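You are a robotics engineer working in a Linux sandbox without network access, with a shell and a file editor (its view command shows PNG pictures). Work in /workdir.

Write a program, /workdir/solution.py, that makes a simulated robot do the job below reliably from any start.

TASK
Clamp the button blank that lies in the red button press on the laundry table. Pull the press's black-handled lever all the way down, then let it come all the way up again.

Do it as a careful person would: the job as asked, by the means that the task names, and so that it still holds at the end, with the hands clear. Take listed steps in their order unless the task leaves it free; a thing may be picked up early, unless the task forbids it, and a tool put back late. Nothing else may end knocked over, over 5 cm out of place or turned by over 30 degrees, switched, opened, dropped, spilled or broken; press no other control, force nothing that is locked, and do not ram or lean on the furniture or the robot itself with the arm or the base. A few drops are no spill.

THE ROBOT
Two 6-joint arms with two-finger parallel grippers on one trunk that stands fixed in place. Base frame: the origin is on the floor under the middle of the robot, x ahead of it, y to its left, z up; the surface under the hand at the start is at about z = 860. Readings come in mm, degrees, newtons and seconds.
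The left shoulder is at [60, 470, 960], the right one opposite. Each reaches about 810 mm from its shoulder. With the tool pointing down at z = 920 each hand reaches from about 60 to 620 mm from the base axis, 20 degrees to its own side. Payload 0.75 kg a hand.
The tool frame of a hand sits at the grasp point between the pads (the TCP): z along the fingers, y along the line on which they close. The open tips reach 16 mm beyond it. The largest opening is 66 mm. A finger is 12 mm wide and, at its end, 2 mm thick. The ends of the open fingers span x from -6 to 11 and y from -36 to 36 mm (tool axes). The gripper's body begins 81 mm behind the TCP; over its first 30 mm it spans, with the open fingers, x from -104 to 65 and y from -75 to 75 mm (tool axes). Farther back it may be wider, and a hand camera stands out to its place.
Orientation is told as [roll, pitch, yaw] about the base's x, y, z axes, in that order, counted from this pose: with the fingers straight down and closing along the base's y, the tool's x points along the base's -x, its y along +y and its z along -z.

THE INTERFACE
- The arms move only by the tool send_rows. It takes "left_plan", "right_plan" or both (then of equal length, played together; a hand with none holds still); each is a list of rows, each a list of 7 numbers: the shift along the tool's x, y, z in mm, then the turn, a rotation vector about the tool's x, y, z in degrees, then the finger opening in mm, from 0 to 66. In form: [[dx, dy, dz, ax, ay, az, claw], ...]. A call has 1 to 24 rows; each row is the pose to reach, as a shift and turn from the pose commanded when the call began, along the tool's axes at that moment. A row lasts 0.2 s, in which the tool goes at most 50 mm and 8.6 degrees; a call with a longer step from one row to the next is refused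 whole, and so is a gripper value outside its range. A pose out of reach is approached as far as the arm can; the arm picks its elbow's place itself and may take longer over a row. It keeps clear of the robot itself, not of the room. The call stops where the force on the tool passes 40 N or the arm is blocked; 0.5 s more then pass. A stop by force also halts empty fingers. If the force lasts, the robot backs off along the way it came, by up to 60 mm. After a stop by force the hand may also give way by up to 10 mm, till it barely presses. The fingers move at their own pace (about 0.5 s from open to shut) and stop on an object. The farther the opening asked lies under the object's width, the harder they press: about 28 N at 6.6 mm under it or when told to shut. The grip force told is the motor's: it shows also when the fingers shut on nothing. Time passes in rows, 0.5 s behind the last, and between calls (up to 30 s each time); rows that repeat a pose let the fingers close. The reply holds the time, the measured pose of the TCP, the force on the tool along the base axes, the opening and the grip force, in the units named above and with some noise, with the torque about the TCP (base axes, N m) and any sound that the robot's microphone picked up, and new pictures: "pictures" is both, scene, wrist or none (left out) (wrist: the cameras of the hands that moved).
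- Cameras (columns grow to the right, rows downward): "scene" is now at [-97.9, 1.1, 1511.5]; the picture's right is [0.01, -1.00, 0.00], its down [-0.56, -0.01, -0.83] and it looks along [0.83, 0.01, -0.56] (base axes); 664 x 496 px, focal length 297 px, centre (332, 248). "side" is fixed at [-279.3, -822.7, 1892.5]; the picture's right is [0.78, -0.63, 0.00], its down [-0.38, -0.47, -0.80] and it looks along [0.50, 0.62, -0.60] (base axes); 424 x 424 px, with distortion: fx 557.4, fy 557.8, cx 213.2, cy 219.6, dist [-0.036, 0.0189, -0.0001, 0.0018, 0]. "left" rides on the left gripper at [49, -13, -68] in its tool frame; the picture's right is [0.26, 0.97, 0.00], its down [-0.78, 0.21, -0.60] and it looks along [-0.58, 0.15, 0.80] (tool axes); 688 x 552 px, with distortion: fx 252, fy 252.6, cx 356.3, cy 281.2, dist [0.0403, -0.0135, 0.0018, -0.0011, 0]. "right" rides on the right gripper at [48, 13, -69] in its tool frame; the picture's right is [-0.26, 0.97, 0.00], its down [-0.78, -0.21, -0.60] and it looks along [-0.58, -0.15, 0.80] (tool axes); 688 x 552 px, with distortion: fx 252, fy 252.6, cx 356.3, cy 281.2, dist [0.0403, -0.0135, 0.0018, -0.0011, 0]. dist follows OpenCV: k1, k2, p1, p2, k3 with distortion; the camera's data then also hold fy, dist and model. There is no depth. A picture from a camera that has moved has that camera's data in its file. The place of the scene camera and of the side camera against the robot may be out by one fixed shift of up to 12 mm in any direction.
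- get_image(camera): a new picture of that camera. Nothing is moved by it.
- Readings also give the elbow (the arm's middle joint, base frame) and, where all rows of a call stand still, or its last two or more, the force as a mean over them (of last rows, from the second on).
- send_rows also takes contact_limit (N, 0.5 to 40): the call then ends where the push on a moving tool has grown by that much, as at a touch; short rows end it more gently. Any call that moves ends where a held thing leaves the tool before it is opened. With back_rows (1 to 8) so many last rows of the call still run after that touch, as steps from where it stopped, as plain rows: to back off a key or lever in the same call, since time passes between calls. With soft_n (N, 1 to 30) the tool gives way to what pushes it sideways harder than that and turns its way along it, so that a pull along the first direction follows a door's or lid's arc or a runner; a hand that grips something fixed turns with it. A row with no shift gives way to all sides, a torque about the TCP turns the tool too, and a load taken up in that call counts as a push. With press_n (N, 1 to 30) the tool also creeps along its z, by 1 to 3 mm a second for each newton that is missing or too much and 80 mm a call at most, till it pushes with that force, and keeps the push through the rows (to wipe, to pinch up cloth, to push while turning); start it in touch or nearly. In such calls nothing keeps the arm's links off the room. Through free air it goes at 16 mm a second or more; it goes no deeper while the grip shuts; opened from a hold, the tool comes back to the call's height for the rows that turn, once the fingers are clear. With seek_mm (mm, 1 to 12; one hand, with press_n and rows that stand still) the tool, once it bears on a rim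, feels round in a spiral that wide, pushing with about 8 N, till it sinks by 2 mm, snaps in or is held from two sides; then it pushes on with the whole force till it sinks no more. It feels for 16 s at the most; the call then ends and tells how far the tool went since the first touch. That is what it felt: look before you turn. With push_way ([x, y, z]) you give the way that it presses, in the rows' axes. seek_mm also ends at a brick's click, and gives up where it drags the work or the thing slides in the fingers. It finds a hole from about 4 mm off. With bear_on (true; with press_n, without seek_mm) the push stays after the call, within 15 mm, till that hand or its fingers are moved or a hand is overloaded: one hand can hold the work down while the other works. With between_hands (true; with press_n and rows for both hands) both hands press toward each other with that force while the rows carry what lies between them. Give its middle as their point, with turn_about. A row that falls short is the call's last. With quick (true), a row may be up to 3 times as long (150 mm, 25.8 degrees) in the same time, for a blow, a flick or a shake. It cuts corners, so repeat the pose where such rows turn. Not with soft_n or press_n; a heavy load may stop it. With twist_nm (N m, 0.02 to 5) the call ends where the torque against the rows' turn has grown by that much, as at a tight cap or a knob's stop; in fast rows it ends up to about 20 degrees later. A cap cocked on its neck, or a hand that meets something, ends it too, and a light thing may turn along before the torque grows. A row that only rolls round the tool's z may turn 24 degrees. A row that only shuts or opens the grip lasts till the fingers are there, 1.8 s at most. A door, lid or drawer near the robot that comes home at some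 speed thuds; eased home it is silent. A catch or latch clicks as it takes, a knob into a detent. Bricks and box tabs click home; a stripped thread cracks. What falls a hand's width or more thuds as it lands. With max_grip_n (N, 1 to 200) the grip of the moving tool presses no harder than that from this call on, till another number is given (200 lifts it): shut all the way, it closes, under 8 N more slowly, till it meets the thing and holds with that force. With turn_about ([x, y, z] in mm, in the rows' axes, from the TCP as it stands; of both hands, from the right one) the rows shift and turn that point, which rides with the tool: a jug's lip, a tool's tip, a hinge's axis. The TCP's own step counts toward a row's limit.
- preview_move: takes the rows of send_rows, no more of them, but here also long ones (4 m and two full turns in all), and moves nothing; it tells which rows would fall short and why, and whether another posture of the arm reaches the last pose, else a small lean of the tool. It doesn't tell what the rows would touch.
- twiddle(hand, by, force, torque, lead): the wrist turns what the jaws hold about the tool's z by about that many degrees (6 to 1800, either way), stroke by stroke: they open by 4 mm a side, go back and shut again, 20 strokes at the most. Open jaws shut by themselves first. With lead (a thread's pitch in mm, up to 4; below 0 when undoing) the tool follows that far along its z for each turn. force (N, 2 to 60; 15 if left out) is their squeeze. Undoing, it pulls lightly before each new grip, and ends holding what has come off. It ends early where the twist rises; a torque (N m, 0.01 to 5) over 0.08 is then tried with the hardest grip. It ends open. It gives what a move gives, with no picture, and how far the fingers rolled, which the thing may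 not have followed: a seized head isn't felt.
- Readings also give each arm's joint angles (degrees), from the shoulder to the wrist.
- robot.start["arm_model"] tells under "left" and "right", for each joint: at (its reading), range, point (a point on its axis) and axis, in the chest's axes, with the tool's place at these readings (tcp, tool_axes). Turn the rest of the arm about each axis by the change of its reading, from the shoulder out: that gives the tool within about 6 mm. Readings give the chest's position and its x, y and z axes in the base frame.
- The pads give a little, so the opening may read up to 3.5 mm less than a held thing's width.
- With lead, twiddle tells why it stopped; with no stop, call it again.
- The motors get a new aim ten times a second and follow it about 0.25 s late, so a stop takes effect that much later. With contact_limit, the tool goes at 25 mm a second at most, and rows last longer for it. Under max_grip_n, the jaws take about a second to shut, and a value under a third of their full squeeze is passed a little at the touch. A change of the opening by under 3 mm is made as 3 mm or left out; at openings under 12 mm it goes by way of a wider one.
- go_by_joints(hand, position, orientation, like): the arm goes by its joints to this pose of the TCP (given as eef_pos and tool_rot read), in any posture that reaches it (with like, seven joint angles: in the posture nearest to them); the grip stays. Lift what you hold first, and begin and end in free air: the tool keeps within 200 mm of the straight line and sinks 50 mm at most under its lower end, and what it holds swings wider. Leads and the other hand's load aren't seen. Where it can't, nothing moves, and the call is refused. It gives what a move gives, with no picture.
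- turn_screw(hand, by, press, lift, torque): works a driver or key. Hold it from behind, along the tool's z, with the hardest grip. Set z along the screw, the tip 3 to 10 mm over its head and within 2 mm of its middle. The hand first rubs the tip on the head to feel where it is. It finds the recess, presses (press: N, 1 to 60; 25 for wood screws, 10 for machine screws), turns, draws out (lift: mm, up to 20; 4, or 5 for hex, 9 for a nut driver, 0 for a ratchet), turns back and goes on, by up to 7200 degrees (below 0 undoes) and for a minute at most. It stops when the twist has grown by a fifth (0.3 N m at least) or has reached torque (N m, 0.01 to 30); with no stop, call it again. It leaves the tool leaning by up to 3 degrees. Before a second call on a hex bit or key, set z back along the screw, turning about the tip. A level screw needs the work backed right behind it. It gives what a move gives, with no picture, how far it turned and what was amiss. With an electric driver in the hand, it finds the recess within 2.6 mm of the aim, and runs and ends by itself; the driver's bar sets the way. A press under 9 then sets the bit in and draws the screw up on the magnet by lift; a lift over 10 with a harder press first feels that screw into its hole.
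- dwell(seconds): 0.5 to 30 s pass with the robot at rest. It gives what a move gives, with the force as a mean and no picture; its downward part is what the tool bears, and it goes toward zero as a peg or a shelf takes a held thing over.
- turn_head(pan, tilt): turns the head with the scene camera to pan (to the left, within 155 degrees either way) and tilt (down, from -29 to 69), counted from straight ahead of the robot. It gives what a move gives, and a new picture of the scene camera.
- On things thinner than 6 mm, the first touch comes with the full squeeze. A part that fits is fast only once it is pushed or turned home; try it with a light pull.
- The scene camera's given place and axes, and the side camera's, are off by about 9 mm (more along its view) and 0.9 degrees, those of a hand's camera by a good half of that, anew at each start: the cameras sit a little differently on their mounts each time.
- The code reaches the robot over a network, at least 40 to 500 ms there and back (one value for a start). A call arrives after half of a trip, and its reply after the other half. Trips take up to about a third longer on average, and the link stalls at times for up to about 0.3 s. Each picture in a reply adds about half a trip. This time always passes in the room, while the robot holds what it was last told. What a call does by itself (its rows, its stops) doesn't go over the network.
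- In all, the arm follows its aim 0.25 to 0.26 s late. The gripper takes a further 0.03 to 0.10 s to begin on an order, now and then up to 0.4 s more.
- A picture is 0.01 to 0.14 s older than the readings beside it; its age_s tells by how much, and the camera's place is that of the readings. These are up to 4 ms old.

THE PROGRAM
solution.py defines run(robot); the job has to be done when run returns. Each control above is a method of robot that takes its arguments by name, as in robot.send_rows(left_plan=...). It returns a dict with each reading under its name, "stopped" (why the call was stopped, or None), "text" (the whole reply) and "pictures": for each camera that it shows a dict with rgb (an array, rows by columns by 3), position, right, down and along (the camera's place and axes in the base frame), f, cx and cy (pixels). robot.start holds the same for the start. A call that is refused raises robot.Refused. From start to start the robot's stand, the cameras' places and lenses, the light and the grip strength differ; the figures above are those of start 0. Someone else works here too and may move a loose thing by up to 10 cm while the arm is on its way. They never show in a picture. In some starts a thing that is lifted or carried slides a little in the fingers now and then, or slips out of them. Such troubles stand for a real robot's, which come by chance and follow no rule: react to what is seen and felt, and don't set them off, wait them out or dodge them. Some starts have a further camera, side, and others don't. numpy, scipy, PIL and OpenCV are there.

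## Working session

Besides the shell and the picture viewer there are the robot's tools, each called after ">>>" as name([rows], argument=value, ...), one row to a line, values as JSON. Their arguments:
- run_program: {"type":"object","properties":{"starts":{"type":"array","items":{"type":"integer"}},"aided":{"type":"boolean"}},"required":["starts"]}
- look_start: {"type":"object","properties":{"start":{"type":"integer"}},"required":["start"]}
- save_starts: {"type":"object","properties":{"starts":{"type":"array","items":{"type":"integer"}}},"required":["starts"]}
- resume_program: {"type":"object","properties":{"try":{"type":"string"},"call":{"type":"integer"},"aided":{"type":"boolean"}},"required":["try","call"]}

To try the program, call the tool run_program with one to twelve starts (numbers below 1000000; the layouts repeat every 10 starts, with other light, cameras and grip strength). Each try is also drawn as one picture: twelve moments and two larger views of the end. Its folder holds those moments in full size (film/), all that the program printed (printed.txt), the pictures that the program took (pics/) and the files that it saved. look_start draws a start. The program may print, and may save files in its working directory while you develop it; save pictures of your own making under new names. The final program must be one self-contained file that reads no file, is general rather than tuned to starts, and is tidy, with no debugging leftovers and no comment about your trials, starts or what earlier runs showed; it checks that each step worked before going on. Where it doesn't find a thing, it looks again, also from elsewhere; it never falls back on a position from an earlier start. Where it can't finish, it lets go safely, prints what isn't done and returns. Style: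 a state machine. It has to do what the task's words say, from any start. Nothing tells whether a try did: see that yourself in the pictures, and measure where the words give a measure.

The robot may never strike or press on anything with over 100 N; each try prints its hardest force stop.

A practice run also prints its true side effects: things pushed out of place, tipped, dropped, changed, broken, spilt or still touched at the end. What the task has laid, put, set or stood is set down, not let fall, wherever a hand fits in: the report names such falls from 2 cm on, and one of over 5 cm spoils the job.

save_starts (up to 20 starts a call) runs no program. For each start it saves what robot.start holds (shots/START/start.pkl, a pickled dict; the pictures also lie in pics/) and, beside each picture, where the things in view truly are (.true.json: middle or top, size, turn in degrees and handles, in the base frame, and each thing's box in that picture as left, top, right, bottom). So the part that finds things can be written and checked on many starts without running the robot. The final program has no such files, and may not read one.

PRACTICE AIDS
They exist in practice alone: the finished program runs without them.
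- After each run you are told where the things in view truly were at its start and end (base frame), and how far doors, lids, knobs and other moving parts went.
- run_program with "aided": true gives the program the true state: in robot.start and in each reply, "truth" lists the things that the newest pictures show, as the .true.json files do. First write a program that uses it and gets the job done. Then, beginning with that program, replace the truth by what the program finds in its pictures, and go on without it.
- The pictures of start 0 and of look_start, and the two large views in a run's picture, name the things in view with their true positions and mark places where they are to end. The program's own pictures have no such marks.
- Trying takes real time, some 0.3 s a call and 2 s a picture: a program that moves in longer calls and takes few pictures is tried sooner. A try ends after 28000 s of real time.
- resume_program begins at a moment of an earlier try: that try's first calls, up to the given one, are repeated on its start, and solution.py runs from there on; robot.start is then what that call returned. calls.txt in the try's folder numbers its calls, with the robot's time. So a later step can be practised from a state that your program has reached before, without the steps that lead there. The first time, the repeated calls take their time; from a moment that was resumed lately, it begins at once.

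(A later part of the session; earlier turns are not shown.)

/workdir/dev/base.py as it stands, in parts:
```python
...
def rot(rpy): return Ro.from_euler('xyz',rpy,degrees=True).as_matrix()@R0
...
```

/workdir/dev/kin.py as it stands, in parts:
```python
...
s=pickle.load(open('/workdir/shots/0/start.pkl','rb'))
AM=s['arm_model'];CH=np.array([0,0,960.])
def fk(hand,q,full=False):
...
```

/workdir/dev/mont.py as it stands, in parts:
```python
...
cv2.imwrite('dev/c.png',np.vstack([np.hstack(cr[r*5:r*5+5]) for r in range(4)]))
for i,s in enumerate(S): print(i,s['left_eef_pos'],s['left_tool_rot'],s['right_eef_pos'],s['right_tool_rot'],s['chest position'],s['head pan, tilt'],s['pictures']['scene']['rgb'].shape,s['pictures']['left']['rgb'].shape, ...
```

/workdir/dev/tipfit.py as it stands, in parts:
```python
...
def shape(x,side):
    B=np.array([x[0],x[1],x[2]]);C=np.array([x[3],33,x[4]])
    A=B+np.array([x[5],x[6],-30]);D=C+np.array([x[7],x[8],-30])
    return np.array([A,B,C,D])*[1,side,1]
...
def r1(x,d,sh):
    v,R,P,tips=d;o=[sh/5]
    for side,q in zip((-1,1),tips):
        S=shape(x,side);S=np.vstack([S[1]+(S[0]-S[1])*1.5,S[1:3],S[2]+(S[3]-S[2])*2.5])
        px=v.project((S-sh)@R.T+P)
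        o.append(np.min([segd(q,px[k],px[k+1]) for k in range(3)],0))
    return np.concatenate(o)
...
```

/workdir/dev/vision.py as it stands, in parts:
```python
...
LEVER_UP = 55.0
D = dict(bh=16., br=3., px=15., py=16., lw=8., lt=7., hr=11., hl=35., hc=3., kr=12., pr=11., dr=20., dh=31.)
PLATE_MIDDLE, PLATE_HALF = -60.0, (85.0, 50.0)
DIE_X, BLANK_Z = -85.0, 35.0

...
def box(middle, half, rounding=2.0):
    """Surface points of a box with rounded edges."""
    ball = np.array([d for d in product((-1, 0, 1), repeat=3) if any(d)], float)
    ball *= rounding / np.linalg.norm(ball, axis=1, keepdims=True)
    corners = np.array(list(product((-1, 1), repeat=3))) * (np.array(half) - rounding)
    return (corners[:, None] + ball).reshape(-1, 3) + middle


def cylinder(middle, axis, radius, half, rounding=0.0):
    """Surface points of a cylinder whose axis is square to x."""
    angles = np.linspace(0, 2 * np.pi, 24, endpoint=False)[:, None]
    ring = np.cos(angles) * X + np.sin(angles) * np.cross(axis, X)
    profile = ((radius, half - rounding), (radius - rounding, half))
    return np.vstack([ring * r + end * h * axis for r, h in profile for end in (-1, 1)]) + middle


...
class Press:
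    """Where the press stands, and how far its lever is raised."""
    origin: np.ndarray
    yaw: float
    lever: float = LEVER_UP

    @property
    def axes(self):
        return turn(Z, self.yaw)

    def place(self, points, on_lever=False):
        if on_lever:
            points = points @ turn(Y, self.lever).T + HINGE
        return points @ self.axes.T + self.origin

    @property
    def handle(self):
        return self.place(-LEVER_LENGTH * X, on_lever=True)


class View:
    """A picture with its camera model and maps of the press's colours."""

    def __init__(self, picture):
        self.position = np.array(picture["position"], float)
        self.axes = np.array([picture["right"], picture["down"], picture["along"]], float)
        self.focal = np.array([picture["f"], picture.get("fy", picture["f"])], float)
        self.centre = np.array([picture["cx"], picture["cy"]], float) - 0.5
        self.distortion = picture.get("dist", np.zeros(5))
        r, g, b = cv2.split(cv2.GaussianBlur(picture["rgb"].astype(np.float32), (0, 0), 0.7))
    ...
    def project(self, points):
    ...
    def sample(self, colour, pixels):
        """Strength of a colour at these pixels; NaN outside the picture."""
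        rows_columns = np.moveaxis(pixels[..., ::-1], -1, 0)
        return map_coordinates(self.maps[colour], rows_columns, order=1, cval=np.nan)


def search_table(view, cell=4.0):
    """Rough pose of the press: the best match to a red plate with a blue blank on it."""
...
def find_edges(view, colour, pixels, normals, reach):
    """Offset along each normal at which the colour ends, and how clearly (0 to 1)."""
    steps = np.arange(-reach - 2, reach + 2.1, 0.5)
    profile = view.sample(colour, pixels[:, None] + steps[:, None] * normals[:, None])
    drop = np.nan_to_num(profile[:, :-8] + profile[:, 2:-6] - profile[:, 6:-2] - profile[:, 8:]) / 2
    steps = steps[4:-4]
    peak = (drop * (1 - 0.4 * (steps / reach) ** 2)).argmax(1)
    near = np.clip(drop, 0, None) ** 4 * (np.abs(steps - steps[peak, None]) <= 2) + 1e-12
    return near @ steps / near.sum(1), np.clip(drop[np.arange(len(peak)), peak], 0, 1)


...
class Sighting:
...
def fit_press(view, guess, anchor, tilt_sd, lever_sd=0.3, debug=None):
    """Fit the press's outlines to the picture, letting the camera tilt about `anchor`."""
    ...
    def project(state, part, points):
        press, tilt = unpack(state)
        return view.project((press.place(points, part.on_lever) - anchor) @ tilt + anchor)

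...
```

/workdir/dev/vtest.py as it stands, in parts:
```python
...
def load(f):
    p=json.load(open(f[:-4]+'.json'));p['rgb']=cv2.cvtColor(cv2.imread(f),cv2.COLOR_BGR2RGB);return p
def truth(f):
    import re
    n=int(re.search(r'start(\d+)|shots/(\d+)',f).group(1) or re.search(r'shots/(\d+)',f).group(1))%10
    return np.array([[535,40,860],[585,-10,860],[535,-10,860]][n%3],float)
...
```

```bash
cd /workdir; cat >> dev/tipfit.py <<'E'
good=np.array([np.sqrt(np.mean(r1(x,d,SH[i])**2))<1 for i,d in enumerate(data)])
print(good.sum(),np.median(SH[good],0),SH[good].mean(0),SH[good].std(0),np.abs(SH[good]-SH[good].mean(0)).max(0));print(shape(x,1)-SH[good].mean(0))
E
python dev/tipfit.py | tail -5
cat >> dev/vision.py <<'E'


# Outline of an open finger's end as its hand camera sees it, in tool axes.
FINGER_OUTLINE = np.array([[13.7, 49.9, -14.4], [8.7, 33.2, 15.6], [-1.0, 33.0, 15.0], [-12.5, 36.1, -15.0]])


def mount_error(view, tcp, axes):
    """How far the hand camera sits from its given place, found from the open fingers."""
    corners = FINGER_OUTLINE
    points = np.vstack([np.linspace(a, b, 10)[1:-1] for a, b in zip(corners, corners[1:])])
    along = np.repeat(np.diff(corners, axis=0), 8, axis=0)
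    points, along = (np.vstack([a, a * (1, -1, 1)]) @ axes.T for a in (points, along))
    points += tcp
    sides = view.project(points + 0.05 * along) - view.project(points)
    outward = sides[:, ::-1] * (1, -1) / np.linalg.norm(sides, axis=1, keepdims=True)
    outward[len(outward) // 2:] *= -1
    best = np.zeros(3)
    for step, gap in ((2.5, 6.0), (1.0, 3.0), (0.4, 1.5)):
        shifts = best + step * (np.indices((13, 13, 13)).reshape(3, -1).T - 6)
        pixels = view.project(points - shifts[:, None])
        contrast = view.sample("black", pixels - gap * outward) - view.sample("black", pixels + gap * outward)
        score = np.clip(np.nan_to_num(contrast), 0, 1).mean(1) - (shifts ** 2).sum(1) / 5000
        best = shifts[score.argmax()]
    return best, score.max()
E
cat > dev/mtest.py <<'E'
import sys,pickle,glob,numpy as np,cv2
sys.path.insert(0,'dev')
import vision as V, vtest as T
from base import rot
np.set_printoptions(precision=1,suppress=True,linewidth=200)
for f in sorted(glob.glob('runs/007*/pics/002_*.png')+glob.glob('runs/004*/pics/002_*.png')):
    i=int(f.split('start')[1].split('/')[0]);h='left' if 'left' in f else 'right'
    s=pickle.load(open(f'shots/{i}/start.pkl','rb'));v0=V.View(s['pictures'][h]);R=rot(s[h+'_tool_rot']);P=np.array(s[h+'_eef_pos'])
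    e0,s0=V.mount_error(v0,P,R)
    v=V.View(T.load(f));Q=v.axes.T@v0.axes;R1=Q@R;P1=v.position+Q@(P-v0.position)
    e1,s1=V.mount_error(v,P1,R1)
    v.position=v.position+e1
    g,sc=V.search_table(v);si=V.fit_press(v,g,P1,4)
    print(i,h,R.T@e0,'%.2f'%s0,R1.T@e1,'%.2f'%s1,'handle err',si.press.handle-V.Press(T.truth(f),0).handle,si.press.yaw.round(1),' '.join('%s %.2f'%(k[:2],x) for k,x in si.support.items()))
E
python - <<'E'
s=open('/workdir/dev/vision.py').read()
s=s.replace("D = dict(bh=16., br=3., px=15., py=16., lw=8., lt=7., hr=11., hl=35., hc=3., kr=12., pr=11., dr=20., dh=31.)","D = dict(bh=18., br=4., px=18., py=16., lw=7.3, lt=7.3, hr=11.3, hl=34.3, hc=2.3, kr=13., pr=11., dr=20., dh=31.)\nEDGE_INSET={'red':1.1,'blue':0.1,'black':0.3}")
s=s.replace("return near @ steps / near.sum(1), ","return near @ steps / near.sum(1) + EDGE_INSET[colour], ")
s=s.replace("-85.0, 35.0","-85.0, 34.5")
open('/workdir/dev/vision.py','w').write(s)
E
python dev/mtest.py
```

```text
52 [-2.7 -0.7 -0.8] [-2.5 -0.6 -1.1] [4.  2.8 5. ] [10.2  7.4 13.9]
[[ 13.3  50.5 -13.9]
 [  8.3  33.8  16.1]
 [ -1.4  33.6  15.4]
 [-12.9  36.7 -14.6]]
0 left [ 8.  -0.   4.6] 0.08 [ 4.1 12.8 -3.8] 0.15 handle err [8.7 3.7 7.3] -1.0 pl 1.00 bl 1.00 po 1.00 ba 1.00 ha 0.98
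2 right [19.4  1.1  4.2] 0.05 [-6.8  4.9  2.3] 0.10 handle err [ 6.2 19.3 -5.5] -1.5 pl 1.00 bl 1.00 po 1.00 ba 1.00 ha 1.00
1 right [10.8 -6.1  6.4] 0.07 [12.2 -3.1  8.6] 0.13 handle err [13.  -8.6 -7.3] -0.6 pl 0.98 bl 1.00 po 1.00 ba 0.95 ha 1.00
10 left [10.7 -0.2  7.4] 0.14 [-10.1   9.   -1.2] 0.14 handle err [ 0.2 -9.8  9.2] -0.7 pl 1.00 bl 1.00 po 1.00 ba 1.00 ha 1.00
11 right [12.5 -6.   6.7] 0.06 [13.3 -3.6  9.7] 0.14 handle err [  5.3 -16.   -7.6] -0.6 pl 0.98 bl 1.00 po 1.00 ba 1.00 ha 1.00
12 right [0.5 9.4 1.4] 0.07 [-9.3 22.2 -3.8] 0.16 handle err [-25.8  10.  -12.7] -0.4 pl 0.92 bl 1.00 po 1.00 ba 1.00 ha 1.00
4 right [-8.   2.1 -0.6] 0.07 [ 9.4 -8.7 13.5] 0.13 handle err [ 17.3 -10.   -7.4] 1.2 pl 0.98 bl 1.00 po 1.00 ba 0.85 ha 1.00
5 right [10.3 -5.7  6.1] 0.09 [10.4 -5.4  7.2] 0.15 handle err [  7.1 -10.3  -5.9] 0.5 pl 0.98 bl 1.00 po 1.00 ba 1.00 ha 1.00
6 left [-6.4 -7.  -0.4] 0.16 [ -6.7  11.7 -12. ] 0.13 handle err [ 11.5 -24.5   2.6] -0.8 pl 0.32 bl 0.15 po 0.86 ba 0.90 ha 0.53
7 right [-3.6 -9.2 -0.8] 0.02 [19.3  0.7  3.7] 0.14 handle err [ -4.5 -22.2  -3.9] -1.5 pl 0.98 bl 1.00 po 1.00 ba 1.00 ha 1.00
8 right [ 1.  -9.6 -0.6] 0.04 [-2.2 -8.6 -6.3] 0.10 handle err [ 5.4 21.3  3.6] -1.4 pl 0.33 bl 0.10 po 1.00 ba 0.84 ha 0.45
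9 left [-6.  -2.6  2. ] 0.14 [ -9.8 -21.5  -0.7] 0.21 handle err [-26.8 -15.4 -10.5] -2.5 pl 0.60 bl 0.60 po 1.00 ba 1.00 ha 0.85
```

```bash
cd /workdir; sed -i 's/    outward = sides\[:, ::-1\] \* (1, -1) /    outward = sides[:, ::-1] * (-1, 1) /; s/^FINGER_OUTLINE = .*/FINGER_OUTLINE = np.array([[13.3, 50.0, -14.0], [8.3, 33.2, 16.0], [-1.4, 33.0, 15.4], [-12.9, 36.1, -14.6]])/' dev/vision.py; python dev/mtest.py
```

```text
0 left [-7.5  1.1 -3.9] 0.72 [-7.3  0.9 -4.9] 0.88 handle err [-4.3 -6.2  5. ] -1.0 pl 1.00 bl 1.00 po 1.00 ba 1.00 ha 1.00
2 right [ 10.5   7.  -11.6] 0.92 [ 10.3   6.9 -11.3] 0.94 handle err [-0.3 -0.3  0.8] -1.5 pl 1.00 bl 1.00 po 1.00 ba 1.00 ha 1.00
1 right [ 1.5  1.4 -3.3] 1.00 [ 1.8  1.6 -4. ] 0.99 handle err [ 1.  -1.5  1.5] -0.6 pl 1.00 bl 1.00 po 1.00 ba 0.95 ha 1.00
10 left [-4.3  3.1  0.1] 0.97 [-3.9  3.2 -0.8] 0.91 handle err [-4.  -3.5  5. ] -0.8 pl 1.00 bl 1.00 po 1.00 ba 1.00 ha 1.00
11 right [-2.5 -6.   1.6] 0.99 [-2.9 -6.   1.9] 0.98 handle err [ 1.1 -1.6  2.4] -0.6 pl 0.98 bl 1.00 po 1.00 ba 1.00 ha 1.00
12 right [ 0.4 -7.3 -9.6] 0.97 [ 0.2 -7.3 -9.4] 0.91 handle err [0.4 3.7 2. ] -0.7 pl 0.98 bl 1.00 po 1.00 ba 1.00 ha 1.00
4 right [ 3.9  2.9 -1.1] 1.00 [ 4.2  3.1 -1.4] 0.99 handle err [-1.6 -8.2 -3.4] 1.2 pl 0.98 bl 1.00 po 1.00 ba 0.85 ha 1.00
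5 right [ 1.4  2.1 -5.7] 0.95 [ 1.2  2.2 -5.1] 0.92 handle err [-7.5 -3.7 -0.8] 0.5 pl 1.00 bl 1.00 po 1.00 ba 1.00 ha 1.00
6 left [  9.7   2.7 -13.5] 0.61 [ 2.4 -0.6  0.9] 0.97 handle err [-6.3 -1.   3.9] -1.3 pl 1.00 bl 1.00 po 1.00 ba 0.95 ha 1.00
7 right [-1.7 -3.5  4.6] 0.99 [-1.8 -3.9  5.5] 0.99 handle err [-2.8 -0.9  0.4] -1.5 pl 0.98 bl 1.00 po 1.00 ba 1.00 ha 1.00
8 right [-2.1 -1.4  5.8] 0.99 [-2.5 -1.4  6. ] 0.99 handle err [-8.   7.6  8. ] -0.1 pl 1.00 bl 1.00 po 1.00 ba 1.00 ha 1.00
9 left [  9.    4.4 -18.4] 0.59 [  5.7   2.3 -10.8] 0.91 handle err [-4.9 -4.1  1.5] -2.0 pl 1.00 bl 1.00 po 1.00 ba 0.95 ha 1.00
```

```bash
cd /workdir; cat > dev/core.py <<'E'
"""Clamp the button blank in the red button press.

The press is found by fitting its shape to the camera pictures. One hand grips
the black handle, follows the lever's arc down until the lever stalls on its
stop, eases it up again, lets go and checks that the lever stands at the top.
Units are millimetres, degrees and newtons, in the robot's base frame.
"""
from dataclasses import dataclass, replace
from enum import Enum, auto
from itertools import product

import cv2
import numpy as np
from scipy.ndimage import map_coordinates
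from scipy.optimize import least_squares
from scipy.spatial.transform import Rotation

X, Y, Z = np.eye(3)
TABLE_Z = 860.0


def turn(axis, degrees):
    return Rotation.from_rotvec(np.multiply(axis, degrees), degrees=True).as_matrix()


def rotation_vector(matrix):
    return Rotation.from_matrix(matrix).as_rotvec(degrees=True)


# ------------------------------------------------------------------ the press
# Its frame stands on the table under the hinge, with x from the handle towards
# the hinge and y along the hinge. The lever's angle is 0 at its lower stop.

HINGE = np.array([0.0, 0.0, 77.0])
LEVER_LENGTH, LEVER_TOP = 175.0, 55.0
PLATE_X, PLATE_HALF, PLATE_HEIGHT = -60.0, (85.0, 50.0), 18.0
DIE_X, BLANK_HEIGHT, BLANK_RADIUS = -85.0, 34.5, 13.0


def box(middle, half, rounding=2.0):
    """Surface points of a box with rounded edges."""
    ball = np.array([d for d in product((-1, 0, 1), repeat=3) if any(d)], float)
    ball *= rounding / np.linalg.norm(ball, axis=1, keepdims=True)
    corners = np.array(list(product((-1, 1), repeat=3))) * (np.array(half) - rounding)
    return (corners[:, None] + ball).reshape(-1, 3) + middle


def cylinder(middle, axis, radius, half, rounding=0.0):
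    """Surface points of a cylinder whose axis is square to x."""
    angles = np.linspace(0, 2 * np.pi, 24, endpoint=False)[:, None]
    ring = np.cos(angles) * X + np.sin(angles) * np.cross(axis, X)
    profile = ((radius, half - rounding), (radius - rounding, half))
    return np.vstack([ring * r + end * h * axis for r, h in profile for end in (-1, 1)]) + middle


@dataclass
class Part:
    """A convex piece of the press; its outline is lost where it meets `hidden_by`."""
    colour: str
    on_lever: bool
    points: np.ndarray
    hidden_by: tuple = ()


PARTS = {
    "plate": Part("red", False,
                  box((PLATE_X, 0, PLATE_HEIGHT / 2), (*PLATE_HALF, PLATE_HEIGHT / 2), 4.0),
                  ("post", "bar", "punch", "handle")),
    "post": Part("red", False, box((0, 0, 42), (18, 16, 26)), ("plate", "bar", "punch", "handle")),
    "blank": Part("blue", False, cylinder((DIE_X, 0, BLANK_HEIGHT), Z, BLANK_RADIUS, 0),
                  ("bar", "punch", "handle")),
    "bar": Part("red", True, box((-85, 0, 0), (85, 7.3, 7.3)), ("plate", "post", "punch", "handle")),
    "punch": Part("steel", True, cylinder((DIE_X, 0, -24), Z, 11, 18)),
    "handle": Part("black", True, cylinder((-LEVER_LENGTH, 0, 0), Y, 11.3, 34.3, 2.3)),
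}


@dataclass
class Press:
    """Where the press stands, and how far its lever is raised."""
    origin: np.ndarray
    yaw: float
    lever: float = LEVER_TOP

    @property
    def axes(self):
        return turn(Z, self.yaw)

    @property
    def handle(self):
        return self.place(-LEVER_LENGTH * X, on_lever=True)

    def place(self, points, on_lever=False):
        if on_lever:
            points = points @ turn(Y, self.lever).T + HINGE
        return points @ self.axes.T + self.origin

    def lever_angle(self, handle):
        """The lever's angle when its handle is at this point."""
        x, _, z = (handle - self.origin) @ self.axes - HINGE
        return np.degrees(np.arctan2(z, -x))


# --------------------------------------------------------------------- seeing

# Pixels by which a patch in each colour map ends short of the true outline.
EDGE_INSET = {"red": 1.1, "blue": 0.1, "black": 0.3}
# The outline of an open finger's end from its hand camera, in tool axes.
FINGER_OUTLINE = np.array([[13.3, 50.0, -14.0], [8.3, 33.2, 16.0],
                           [-1.4, 33.0, 15.4], [-12.9, 36.1, -14.6]])


class View:
    """A picture with its camera model and maps of the press's colours."""

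    def __init__(self, picture):
        self.position = np.array(picture["position"], float)
        self.axes = np.array([picture["right"], picture["down"], picture["along"]], float)
        self.focal = np.array([picture["f"], picture.get("fy", picture["f"])], float)
        self.centre = np.array([picture["cx"], picture["cy"]], float) - 0.5
        self.distortion = picture.get("dist", np.zeros(5))
        r, g, b = cv2.split(cv2.GaussianBlur(picture["rgb"].astype(np.float32), (0, 0), 0.7))
        self.maps = {
            "red": np.clip((r - g - np.maximum(g - b, 0)) / (r + g + 20) / 0.3, 0, 1),
            "blue": np.clip((b - r) / (b + r + 20) / 0.25, 0, 1),
            "black": -np.log(np.maximum(np.maximum(r, g), b) + 30) / 0.6,
        }

    def project(self, points):
        local = (points - self.position) @ self.axes.T
        flat = np.clip(local[..., :2] / np.maximum(local[..., 2:], 1), -2, 2)
        x, y = flat[..., 0], flat[..., 1]
        k1, k2, p1, p2, k3 = self.distortion
        r2 = np.minimum(x * x + y * y, 3.5)
        radial = 1 + r2 * (k1 + r2 * (k2 + r2 * k3))
        u = x * radial + 2 * p1 * x * y + p2 * (r2 + 2 * x * x)
        v = y * radial + 2 * p2 * x * y + p1 * (r2 + 2 * y * y)
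        return np.stack([u, v], -1) * self.focal + self.centre

    def sample(self, colour, pixels):
        """Strength of a colour at these pixels; NaN outside the picture."""
        rows_columns = np.moveaxis(pixels[..., ::-1], -1, 0)
        return map_coordinates(self.maps[colour], rows_columns, order=1, cval=np.nan)

    def darkness_within(self, pixels, outward, gap):
        """How much darker it is just inside an outline than just outside (0 to 1)."""
        inside = self.sample("black", pixels - gap * outward)
        outside = self.sample("black", pixels + gap * outward)
        return np.clip(np.nan_to_num(inside - outside), 0, 1).mean(-1)

    def edges(self, colour, pixels, outward, reach):
        """Where the colour ends along each normal, and how clearly (0 to 1)."""
        steps = np.arange(-reach - 2, reach + 2.1, 0.5)
        line = self.sample(colour, pixels[:, None] + steps[:, None] * outward[:, None])
        drop = np.nan_to_num(line[:, :-8] + line[:, 2:-6] - line[:, 6:-2] - line[:, 8:]) / 2
        steps = steps[4:-4]
        peak = (drop * (1 - 0.4 * (steps / reach) ** 2)).argmax(1)
        weight = np.maximum(drop, 0) ** 4 * (np.abs(steps - steps[peak, None]) <= 2) + 1e-12
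        offsets = weight @ steps / weight.sum(1) + EDGE_INSET[colour]
        return pixels + offsets[:, None] * outward, np.clip(drop[np.arange(len(peak)), peak], 0, 1)


def mount_error(view, tcp, axes):
    """How far a hand camera sits from its given place (tool axes), and how surely (0 to 1).

    It is the shift that brings the outlines of the open fingers onto the picture.
    """
    pieces = zip(FINGER_OUTLINE, FINGER_OUTLINE[1:])
    finger = np.vstack([np.linspace(start, end, 10)[1:-1] for start, end in pieces])
    onward = np.repeat(np.diff(FINGER_OUTLINE, axis=0), 8, axis=0) / 20
    points = np.vstack([finger, finger * (1, -1, 1)])
    onward = np.vstack([onward, onward * (-1, 1, -1)])
    sides = view.project((points + onward) @ axes.T + tcp) - view.project(points @ axes.T + tcp)
    outward = sides[:, ::-1] * (-1, 1) / np.linalg.norm(sides, axis=1, keepdims=True)
    grid = np.indices((13, 13, 13)).reshape(3, -1).T - 6
    best = np.zeros(3)
    for step, gap in ((2.5, 6.0), (1.0, 3.0), (0.4, 1.5)):
        shifts = best + step * grid
        pixels = view.project((points - shifts[:, None]) @ axes.T + tcp)
        score = view.darkness_within(pixels, outward, gap) - (shifts ** 2).sum(1) / 5000
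        best = shifts[score.argmax()]
    return best, score.max()


def search_table(view, cell=4.0):
    """Rough pose of the best match to a red plate with a blue blank on it, or None."""
    xs, ys = np.meshgrid(np.arange(200, 900, cell), np.arange(-700, 700, cell), indexing="ij")

    def from_above(colour, height):
        points = np.stack([xs, ys, np.full_like(xs, TABLE_Z + height)], -1)
        return np.nan_to_num(view.sample(colour, view.project(points)))

    red, blue = from_above("red", PLATE_HEIGHT), from_above("blue", BLANK_HEIGHT)
    span = np.arange(-32, 33) * cell
    offsets = np.stack(np.meshgrid(span, span, indexing="ij"), -1)
    best_score, best = 0.4, None
    for yaw in range(-180, 180, 5):
        local = offsets @ turn(Z, yaw)[:2, :2]
        beyond = (np.abs(local) - PLATE_HALF).max(-1)
        plate, rim = beyond < 0, (beyond > 6) & (beyond < 26)
        blank = np.linalg.norm(local - (DIE_X - PLATE_X, 0), axis=-1) < BLANK_RADIUS
        score = cv2.filter2D(red, -1, plate / plate.sum() - rim / rim.sum())
        score *= 1 + cv2.filter2D(blue, -1, blank / blank.sum())
        peak = np.unravel_index(score.argmax(), score.shape)
        if score[peak] > best_score:
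            middle = np.array([xs[peak], ys[peak], TABLE_Z])
            best_score, best = score[peak], Press(middle - PLATE_X * turn(Z, yaw) @ X, yaw)
    return best


class PressFit:
    """Fits the outlines of the press's parts to a picture.

    The unknowns are the press's origin, its yaw, its lever's angle, and how far
    the camera is tilted about `anchor` from the way it is said to look.
    """

    def __init__(self, view, guess, anchor, tilt_spread):
        self.view, self.anchor = view, anchor
        self.prior = np.array([*guess.origin[:2], TABLE_Z, guess.yaw, guess.lever, 0, 0])
        self.spread = np.array([100, 100, 8, 30, 2, tilt_spread, tilt_spread])
        self.state = self.prior.copy()
        self.matches = {}
        pixels_per_mm = view.focal[0] / np.linalg.norm(guess.origin - view.position)
        for reach in (16, 10, 6):
            self.improve(("plate", "blank"), reach * pixels_per_mm)
        self.improve(("plate", "blank", "handle"), 6 * pixels_per_mm,
                     self.handle_offset(pixels_per_mm))
        for reach in (7, 5, 4):
            self.improve(("plate", "blank", "post", "bar", "handle"), reach * pixels_per_mm)

    @property
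    def press(self):
        return Press(self.state[:3], *self.state[3:5])

    @property
    def is_sound(self):
        return self.support("plate") > 0.6 and self.support("handle") > 0.6

    def support(self, name):
        """The share of a part's outline that lies on an edge of its colour."""
        if name not in self.matches:
            return 0.0
        clarity = self.matches[name][-1]
        return np.mean((np.abs(self.misses(self.state, name)) < 2) & (clarity > 0.2))

    def project(self, state, name, points):
        placed = Press(state[:3], *state[3:5]).place(points, PARTS[name].on_lever)
        return self.view.project((placed - self.anchor) @ turn((*state[5:], 0), 1) + self.anchor)

    def silhouette(self, name):
        """The corners of a part's outline, as model points and as pixels."""
        points = PARTS[name].points
        pixels = self.project(self.state, name, points).astype(np.float32)
        hull = cv2.convexHull(pixels, returnPoints=False)[:, 0]
        return points[hull], pixels[hull]

    def outline(self, name):
        """Model points along the visible outline of a part, their pixels and outward normals."""
        corners, polygon = self.silhouette(name)
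        sides = np.roll(polygon, -1, axis=0) - polygon
        lengths = np.linalg.norm(sides, axis=1) + 1e-6
        ends = np.append(0, np.cumsum(lengths))
        marks = np.linspace(0, ends[-1], 22 if name == "blank" else 62)[1:-1]
        side = np.searchsorted(ends, marks) - 1
        share = ((marks - ends[side]) / lengths[side])[:, None]
        points = corners[side] * (1 - share) + np.roll(corners, -1, axis=0)[side] * share
        pixels = self.project(self.state, name, points)
        outward = sides[side, ::-1] * (1, -1) / lengths[side, None]
        visible = np.isfinite(self.view.sample("red", pixels))
        for other in PARTS[name].hidden_by:
            cover = self.silhouette(other)[1]
            visible &= [cv2.pointPolygonTest(cover, tuple(p), True) < -1.5 for p in pixels]
        return points[visible], pixels[visible], outward[visible]

    def handle_offset(self, pixels_per_mm):
        """The shift in the picture that puts the handle's outline round a dark patch."""
        _, pixels, outward = self.outline("handle")
        if not len(pixels):
            return np.zeros(2)
        grid = np.indices((61, 61)).reshape(2, -1).T - 30
        shifts = 2.5 * pixels_per_mm * grid
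        score = self.view.darkness_within(pixels + shifts[:, None], outward, 6 * pixels_per_mm)
        return shifts[(score - (grid ** 2).sum(1) / 6000).argmax()]

    def misses(self, state, name):
        points, outward, found, _ = self.matches[name]
        return ((self.project(state, name, points) - found) * outward).sum(1)

    def improve(self, names, reach, handle_offset=0.0):
        """Match the outlines to edges within `reach` pixels and move the model onto them."""
        reach = max(2, round(reach))
        self.matches = {}
        for name in names:
            points, pixels, outward = self.outline(name)
            if len(points) >= 5:
                start = pixels + (handle_offset if name == "handle" else 0.0)
                edges = self.view.edges(PARTS[name].colour, start, outward, reach)
                self.matches[name] = (points, outward, *edges)
        tolerance = 0.3 * (reach + np.linalg.norm(handle_offset))

        def residuals(state):
            terms = [(state - self.prior) / self.spread]
            for name, (*_, clarity) in self.matches.items():
                miss = self.misses(state, name)
                terms.append(0.5 * clarity * miss / (1 + (miss / tolerance) ** 2) ** 0.4)
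            return np.concatenate(terms)

        self.state = least_squares(residuals, self.state, x_scale="jac", max_nfev=15).x


def find_press(view, anchor, tilt_spread, expected=None):
    """The fit of the press to a picture, or None if the picture doesn't show it."""
    def guesses():
        if expected is not None:
            yield expected
        rough = search_table(view)
        if rough is not None:
            yield rough
            yield Press(rough.place(2 * PLATE_X * X), rough.yaw - np.copysign(180, rough.yaw))

    fits = (PressFit(view, guess, anchor, tilt_spread) for guess in guesses())
    return next((fit for fit in fits if fit.is_sound), None)


# --------------------------------------------------------------------- moving

FINGERS_DOWN = np.diag([-1.0, 1.0, -1.0])
OPEN, SHUT = 66.0, 0.0
MAX_ROWS = 24


class Arm:
    """One arm. Its moves are relative, so they start from wherever it has come to rest."""

    def __init__(self, robot, hand):
        self.robot, self.hand = robot, hand
        self.side = 1 if hand == "left" else -1
        model = robot.start["arm_model"][hand]
        joints = np.array(model["point"])
        chest = np.array(robot.start["chest position"])
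        self.shoulder = chest + joints[1] @ np.array(robot.start["chest axes"])
        self.upper_arm, self.forearm, self.hand_length = np.linalg.norm(
            np.diff([joints[1], joints[3], joints[5], model["tcp"]], axis=0), axis=1)
        self.posture = list(robot.start[f"{hand}_joint angles"])
        self.rest = self.shoulder + (240, 0, 200)
        self.camera_shift, self.camera_certainty = np.zeros(3), 0.75
        self.read(robot.start)
        self.aim_axes = self.axes

    def read(self, reply):
        """Take in a reply's readings; tell whether its call ran to the end."""
        self.position = np.array(reply[f"{self.hand}_eef_pos"], float)
        rotation = Rotation.from_euler("xyz", reply[f"{self.hand}_tool_rot"], degrees=True)
        self.axes = rotation.as_matrix() @ FINGERS_DOWN
        self.force = np.array(reply[f"{self.hand}_ft_force"], float)
        self.width = reply[f"{self.hand}_width"]
        if reply["stopped"]:
            self.aim_axes = self.axes
        return not reply["stopped"]

    def can_reach(self, position, axes):
        """Whether the pose leaves both the elbow and the wrist bent."""
        to_wrist = position - self.hand_length * axes[:, 2] - self.shoulder
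        span = np.linalg.norm(to_wrist)
        if not 0.35 < span / (self.upper_arm + self.forearm) < 0.97:
            return False
        level = np.cross(Z, to_wrist) / np.linalg.norm(to_wrist[:2])
        cosine = (self.forearm ** 2 + span ** 2 - self.upper_arm ** 2) / (2 * self.forearm * span)
        forearm = turn(level, np.degrees(np.arccos(cosine))) @ to_wrist / span
        return forearm @ axes[:, 2] < np.cos(np.radians(15))

    def follow(self, poses, openings):
        """Move as from the first of the poses through the others, a row for each, and settle."""
        rows = [*zip(poses[1:], np.broadcast_to(openings, len(poses) - 1))]
        rows += rows[-1:]
        start, start_axes = poses[0]
        for first in range(0, len(rows), MAX_ROWS):
            plan = []
            for (position, axes), opening in rows[first:first + MAX_ROWS]:
                shift, swing = position - start, axes @ start_axes.T
                plan.append([*(shift @ self.aim_axes).tolist(),
                             *(rotation_vector(swing) @ self.aim_axes).tolist(), float(opening)])
            reply = self.robot.send_rows(**{f"{self.hand}_plan": plan})
            self.aim_axes = swing @ self.aim_axes
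            start, start_axes = position, axes
            if not self.read(reply):
                return False
        return True

    def move_to(self, position, axes, step=15.0):
        """Move the open hand along a straight line."""
        shift, swing = position - self.position, rotation_vector(axes @ self.axes.T)
        count = int(max(np.linalg.norm(shift) / step, np.linalg.norm(swing) / 5)) + 1
        return self.follow([(self.position + share * shift, turn(swing, share) @ self.axes)
                            for share in np.linspace(0, 1, count + 1)], OPEN)

    def back_off(self, distance):
        return self.move_to(self.position - distance * self.axes[:, 2], self.axes, step=10.0)

    def set_fingers(self, openings):
        return self.follow([(self.position, self.axes)] * (len(openings) + 1), openings)

    def travel_to(self, position, axes):
        """Make a long move through free air."""
        orientation = Rotation.from_matrix(axes @ FINGERS_DOWN).as_euler("xyz", degrees=True)
        try:
            reply = self.robot.go_by_joints(hand=self.hand, position=position.tolist(),
                                            orientation=orientation.tolist(), like=self.posture)
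        except self.robot.Refused:
            return self.move_to(position, axes, step=30.0)
        self.aim_axes = axes
        return self.read(reply)

    def park(self):
        return (np.linalg.norm(self.position - self.rest) < 40
                or self.travel_to(self.rest, FINGERS_DOWN))

    def look(self, expected):
        """Fit the press to a new picture from the open hand, in step with the arm's readings."""
        view = View(self.robot.get_image(camera=self.hand)["pictures"][self.hand])
        shift, certainty = mount_error(view, self.position, self.axes)
        if certainty > self.camera_certainty:
            self.camera_shift, self.camera_certainty = shift, certainty
        view.position = view.position + self.axes @ self.camera_shift
        return find_press(view, self.position, 4.0, expected)


GRIP_DEPTH = 4.0     # the TCP lies this far past the middle of the handle
GRIP_ASIDE = 0.0
LEAST_DIP = 12.0     # a flatter hand would put the gripper's body on the table


@dataclass
class Grip:
    """A way to hold the handle: the fingers point along the lever and turn with it.

    They lean in from the arm's own side by `lean`, and dip by `top_dip` at most.
    """
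    arm: Arm
    lean: float
    top_dip: float

    def pose(self, press, angle):
        """The tool's pose at a lever angle; below 0 the way goes on straight down."""
        dip = np.clip(angle - 3, LEAST_DIP, self.top_dip)
        level = np.column_stack([self.arm.side * Y, self.arm.side * Z, X])
        axes = press.axes @ turn(Y, dip) @ turn(Z, -self.arm.side * self.lean) @ level
        handle = replace(press, lever=max(angle, 0)).handle + self.arm.side * GRIP_ASIDE * press.axes @ Y
        overshoot = np.radians(min(angle, 0)) * LEVER_LENGTH
        return handle + overshoot * Z + GRIP_DEPTH * axes[:, 2], axes

    def standing_off(self, press, back, aside=0.0):
        position, axes = self.pose(press, press.lever)
        return position - back * axes[:, 2] + self.arm.side * aside * press.axes @ Y, axes

    def viewpoint(self, press):
        """A pose from which the hand camera sees the whole press past the fingers."""
        return self.standing_off(press, 130, aside=50)

    def is_within_reach(self, press):
        poses = [self.pose(press, angle) for angle in np.linspace(LEVER_TOP, -10, 14)]
        poses += [self.viewpoint(press), self.standing_off(press, 60)]
        return all(self.arm.can_reach(*pose) for pose in poses)


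def choose_grip(arms, press):
    """The squarest grip that one of the arms can carry through the whole stroke, or None."""
    nearest_first = sorted(arms, key=lambda arm: np.linalg.norm(press.handle - arm.shoulder))
    grips = (Grip(arm, lean, top_dip) for lean, top_dip, arm
             in product((15, 25, 5, 35, -10, 45), (52, 45), nearest_first))
    return next((grip for grip in grips if grip.is_within_reach(press)), None)


# -------------------------------------------------------------------- the job

HEAD_VIEWS = ((0, 42), (25, 42), (-25, 42), (0, 58), (45, 35), (-45, 35))
HELD_WIDTH = (14.0, 34.0)          # finger openings that mean the handle is held
AIM_TOLERANCE = (9.0, 8.0, 5.0)    # of the handle between the fingers, in tool axes
PUSH_STEP = 1.5                    # degrees of lever for each push on the lower stop
FORCE_CEILING = 36.0               # keeps a push short of the robot's own force stop
MAX_SETBACKS = 6


class State(Enum):
    SURVEY = auto()
    TAKE_POSITION = auto()
    APPROACH = auto()
    GRIP = auto()
    PULL = auto()
    PRESS_HOME = auto()
    EASE_UP = auto()
    LET_GO = auto()
    CHECK = auto()
    WITHDRAW = auto()
    DONE = auto()


class Job:
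    """The state machine. Each state has a method of its name that returns the next state."""

    def __init__(self, robot):
        self.robot = robot
        self.arms = [Arm(robot, "left"), Arm(robot, "right")]
        self.press = self.grip = None
        self.aim_angle = LEVER_TOP      # the lever angle that the arm is told to be at
        self.handle_from_tcp = np.zeros(3)
        self.clamped = self.lever_is_up = False
        self.setbacks = 0

    @property
    def arm(self):
        return self.grip.arm

    @property
    def is_holding(self):
        return HELD_WIDTH[0] < self.arm.width < HELD_WIDTH[1]

    @property
    def felt_angle(self):
        """The held lever's angle by the arm's readings."""
        return self.press.lever_angle(self.arm.position + self.handle_from_tcp)

    def run(self):
        state = State.SURVEY
        while state is not State.DONE:
            if self.setbacks > MAX_SETBACKS and state in (State.SURVEY, State.TAKE_POSITION):
                state = State.WITHDRAW
            try:
                state = getattr(self, state.name.lower())()
            except self.robot.Refused as refusal:
                state = self.after_refusal(state, refusal)
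        if not self.clamped:
            print("Not done: the lever was not pulled all the way down; the blank is not clamped.")
        elif not self.lever_is_up:
            print("Not done: the blank is clamped, but the lever was not seen back at the top.")
        else:
            print("Done: the blank is clamped and the lever is all the way up again.")

    def setback(self, what, next_state):
        self.setbacks += 1
        print(f"Setback: {what}.")
        return next_state

    def after_refusal(self, state, refusal):
        """Leave the lever the safest way that is still open."""
        way_out = {State.APPROACH: State.LET_GO, State.GRIP: State.LET_GO,
                   State.PULL: State.EASE_UP, State.PRESS_HOME: State.EASE_UP,
                   State.EASE_UP: State.LET_GO, State.LET_GO: State.DONE,
                   State.WITHDRAW: State.DONE}
        return self.setback(f"a call was refused ({refusal})", way_out.get(state, State.SURVEY))

    def room_pictures(self):
        """Pictures of the table from the head and the side, with the arms out of the way."""
        if not self.setbacks:
            yield self.robot.start["pictures"]["scene"]
        for arm in self.arms:
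            arm.park()
        for pan, tilt in HEAD_VIEWS:
            yield self.robot.turn_head(pan=pan, tilt=tilt)["pictures"]["scene"]
        if "side" in self.robot.start["pictures"]:
            yield self.robot.get_image(camera="side")["pictures"]["side"]

    def look_from_hand(self):
        """Update the press's pose; return how far its handle has moved, or None if unseen."""
        fit = self.arm.look(self.press)
        if fit is None:
            return None
        before, self.press = self.press, fit.press
        return np.linalg.norm(self.press.handle - before.handle)

    def swing_lever(self, angle, step=2.0):
        """Carry the handle along its arc; tell whether it got there still held."""
        count = int(abs(angle - self.aim_angle) / step) + 1
        angles = np.linspace(self.aim_angle, angle, count + 1)
        ran = self.arm.follow([self.grip.pose(self.press, a) for a in angles], SHUT)
        self.aim_angle = angle if ran else self.felt_angle
        return ran and self.is_holding

    def survey(self):
        for picture in self.room_pictures():
            view = View(picture)
            fit = find_press(view, view.position, 1.0)
            if fit is not None:
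                self.press = fit.press
                return State.TAKE_POSITION
        return self.setback("the press is not in sight", State.SURVEY)

    def take_position(self):
        grip = choose_grip(self.arms, self.press)
        if grip is None:
            return self.setback("the lever is out of reach", State.SURVEY)
        self.grip = grip
        if not all(arm.park() for arm in self.arms if arm is not self.arm):
            return self.setback("the idle arm was stopped", State.SURVEY)
        if not self.arm.travel_to(*grip.viewpoint(self.press)):
            return self.setback("the arm was stopped on its way", State.SURVEY)
        moved = self.look_from_hand()
        if moved is None:
            return self.setback("the hand camera doesn't show the press", State.SURVEY)
        if moved > 50:
            return self.setback("the press has been moved", State.TAKE_POSITION)
        return State.APPROACH

    def approach(self):
        for back in (60, 0, 0, 0, 0):
            if not self.arm.move_to(*self.grip.standing_off(self.press, back), step=10.0):
                return self.setback("the hand met something", State.LET_GO)
            moved = self.look_from_hand()
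            if moved is None or moved > 20:
                return self.setback("the press is no longer where it was", State.LET_GO)
            miss = (self.grip.standing_off(self.press, 0)[0] - self.arm.position) @ self.arm.axes
            if np.all(np.abs(miss) < AIM_TOLERANCE):
                return State.GRIP
        return self.setback("the fingers didn't come round the handle", State.LET_GO)
E
echo
```

```text
(no output)
```

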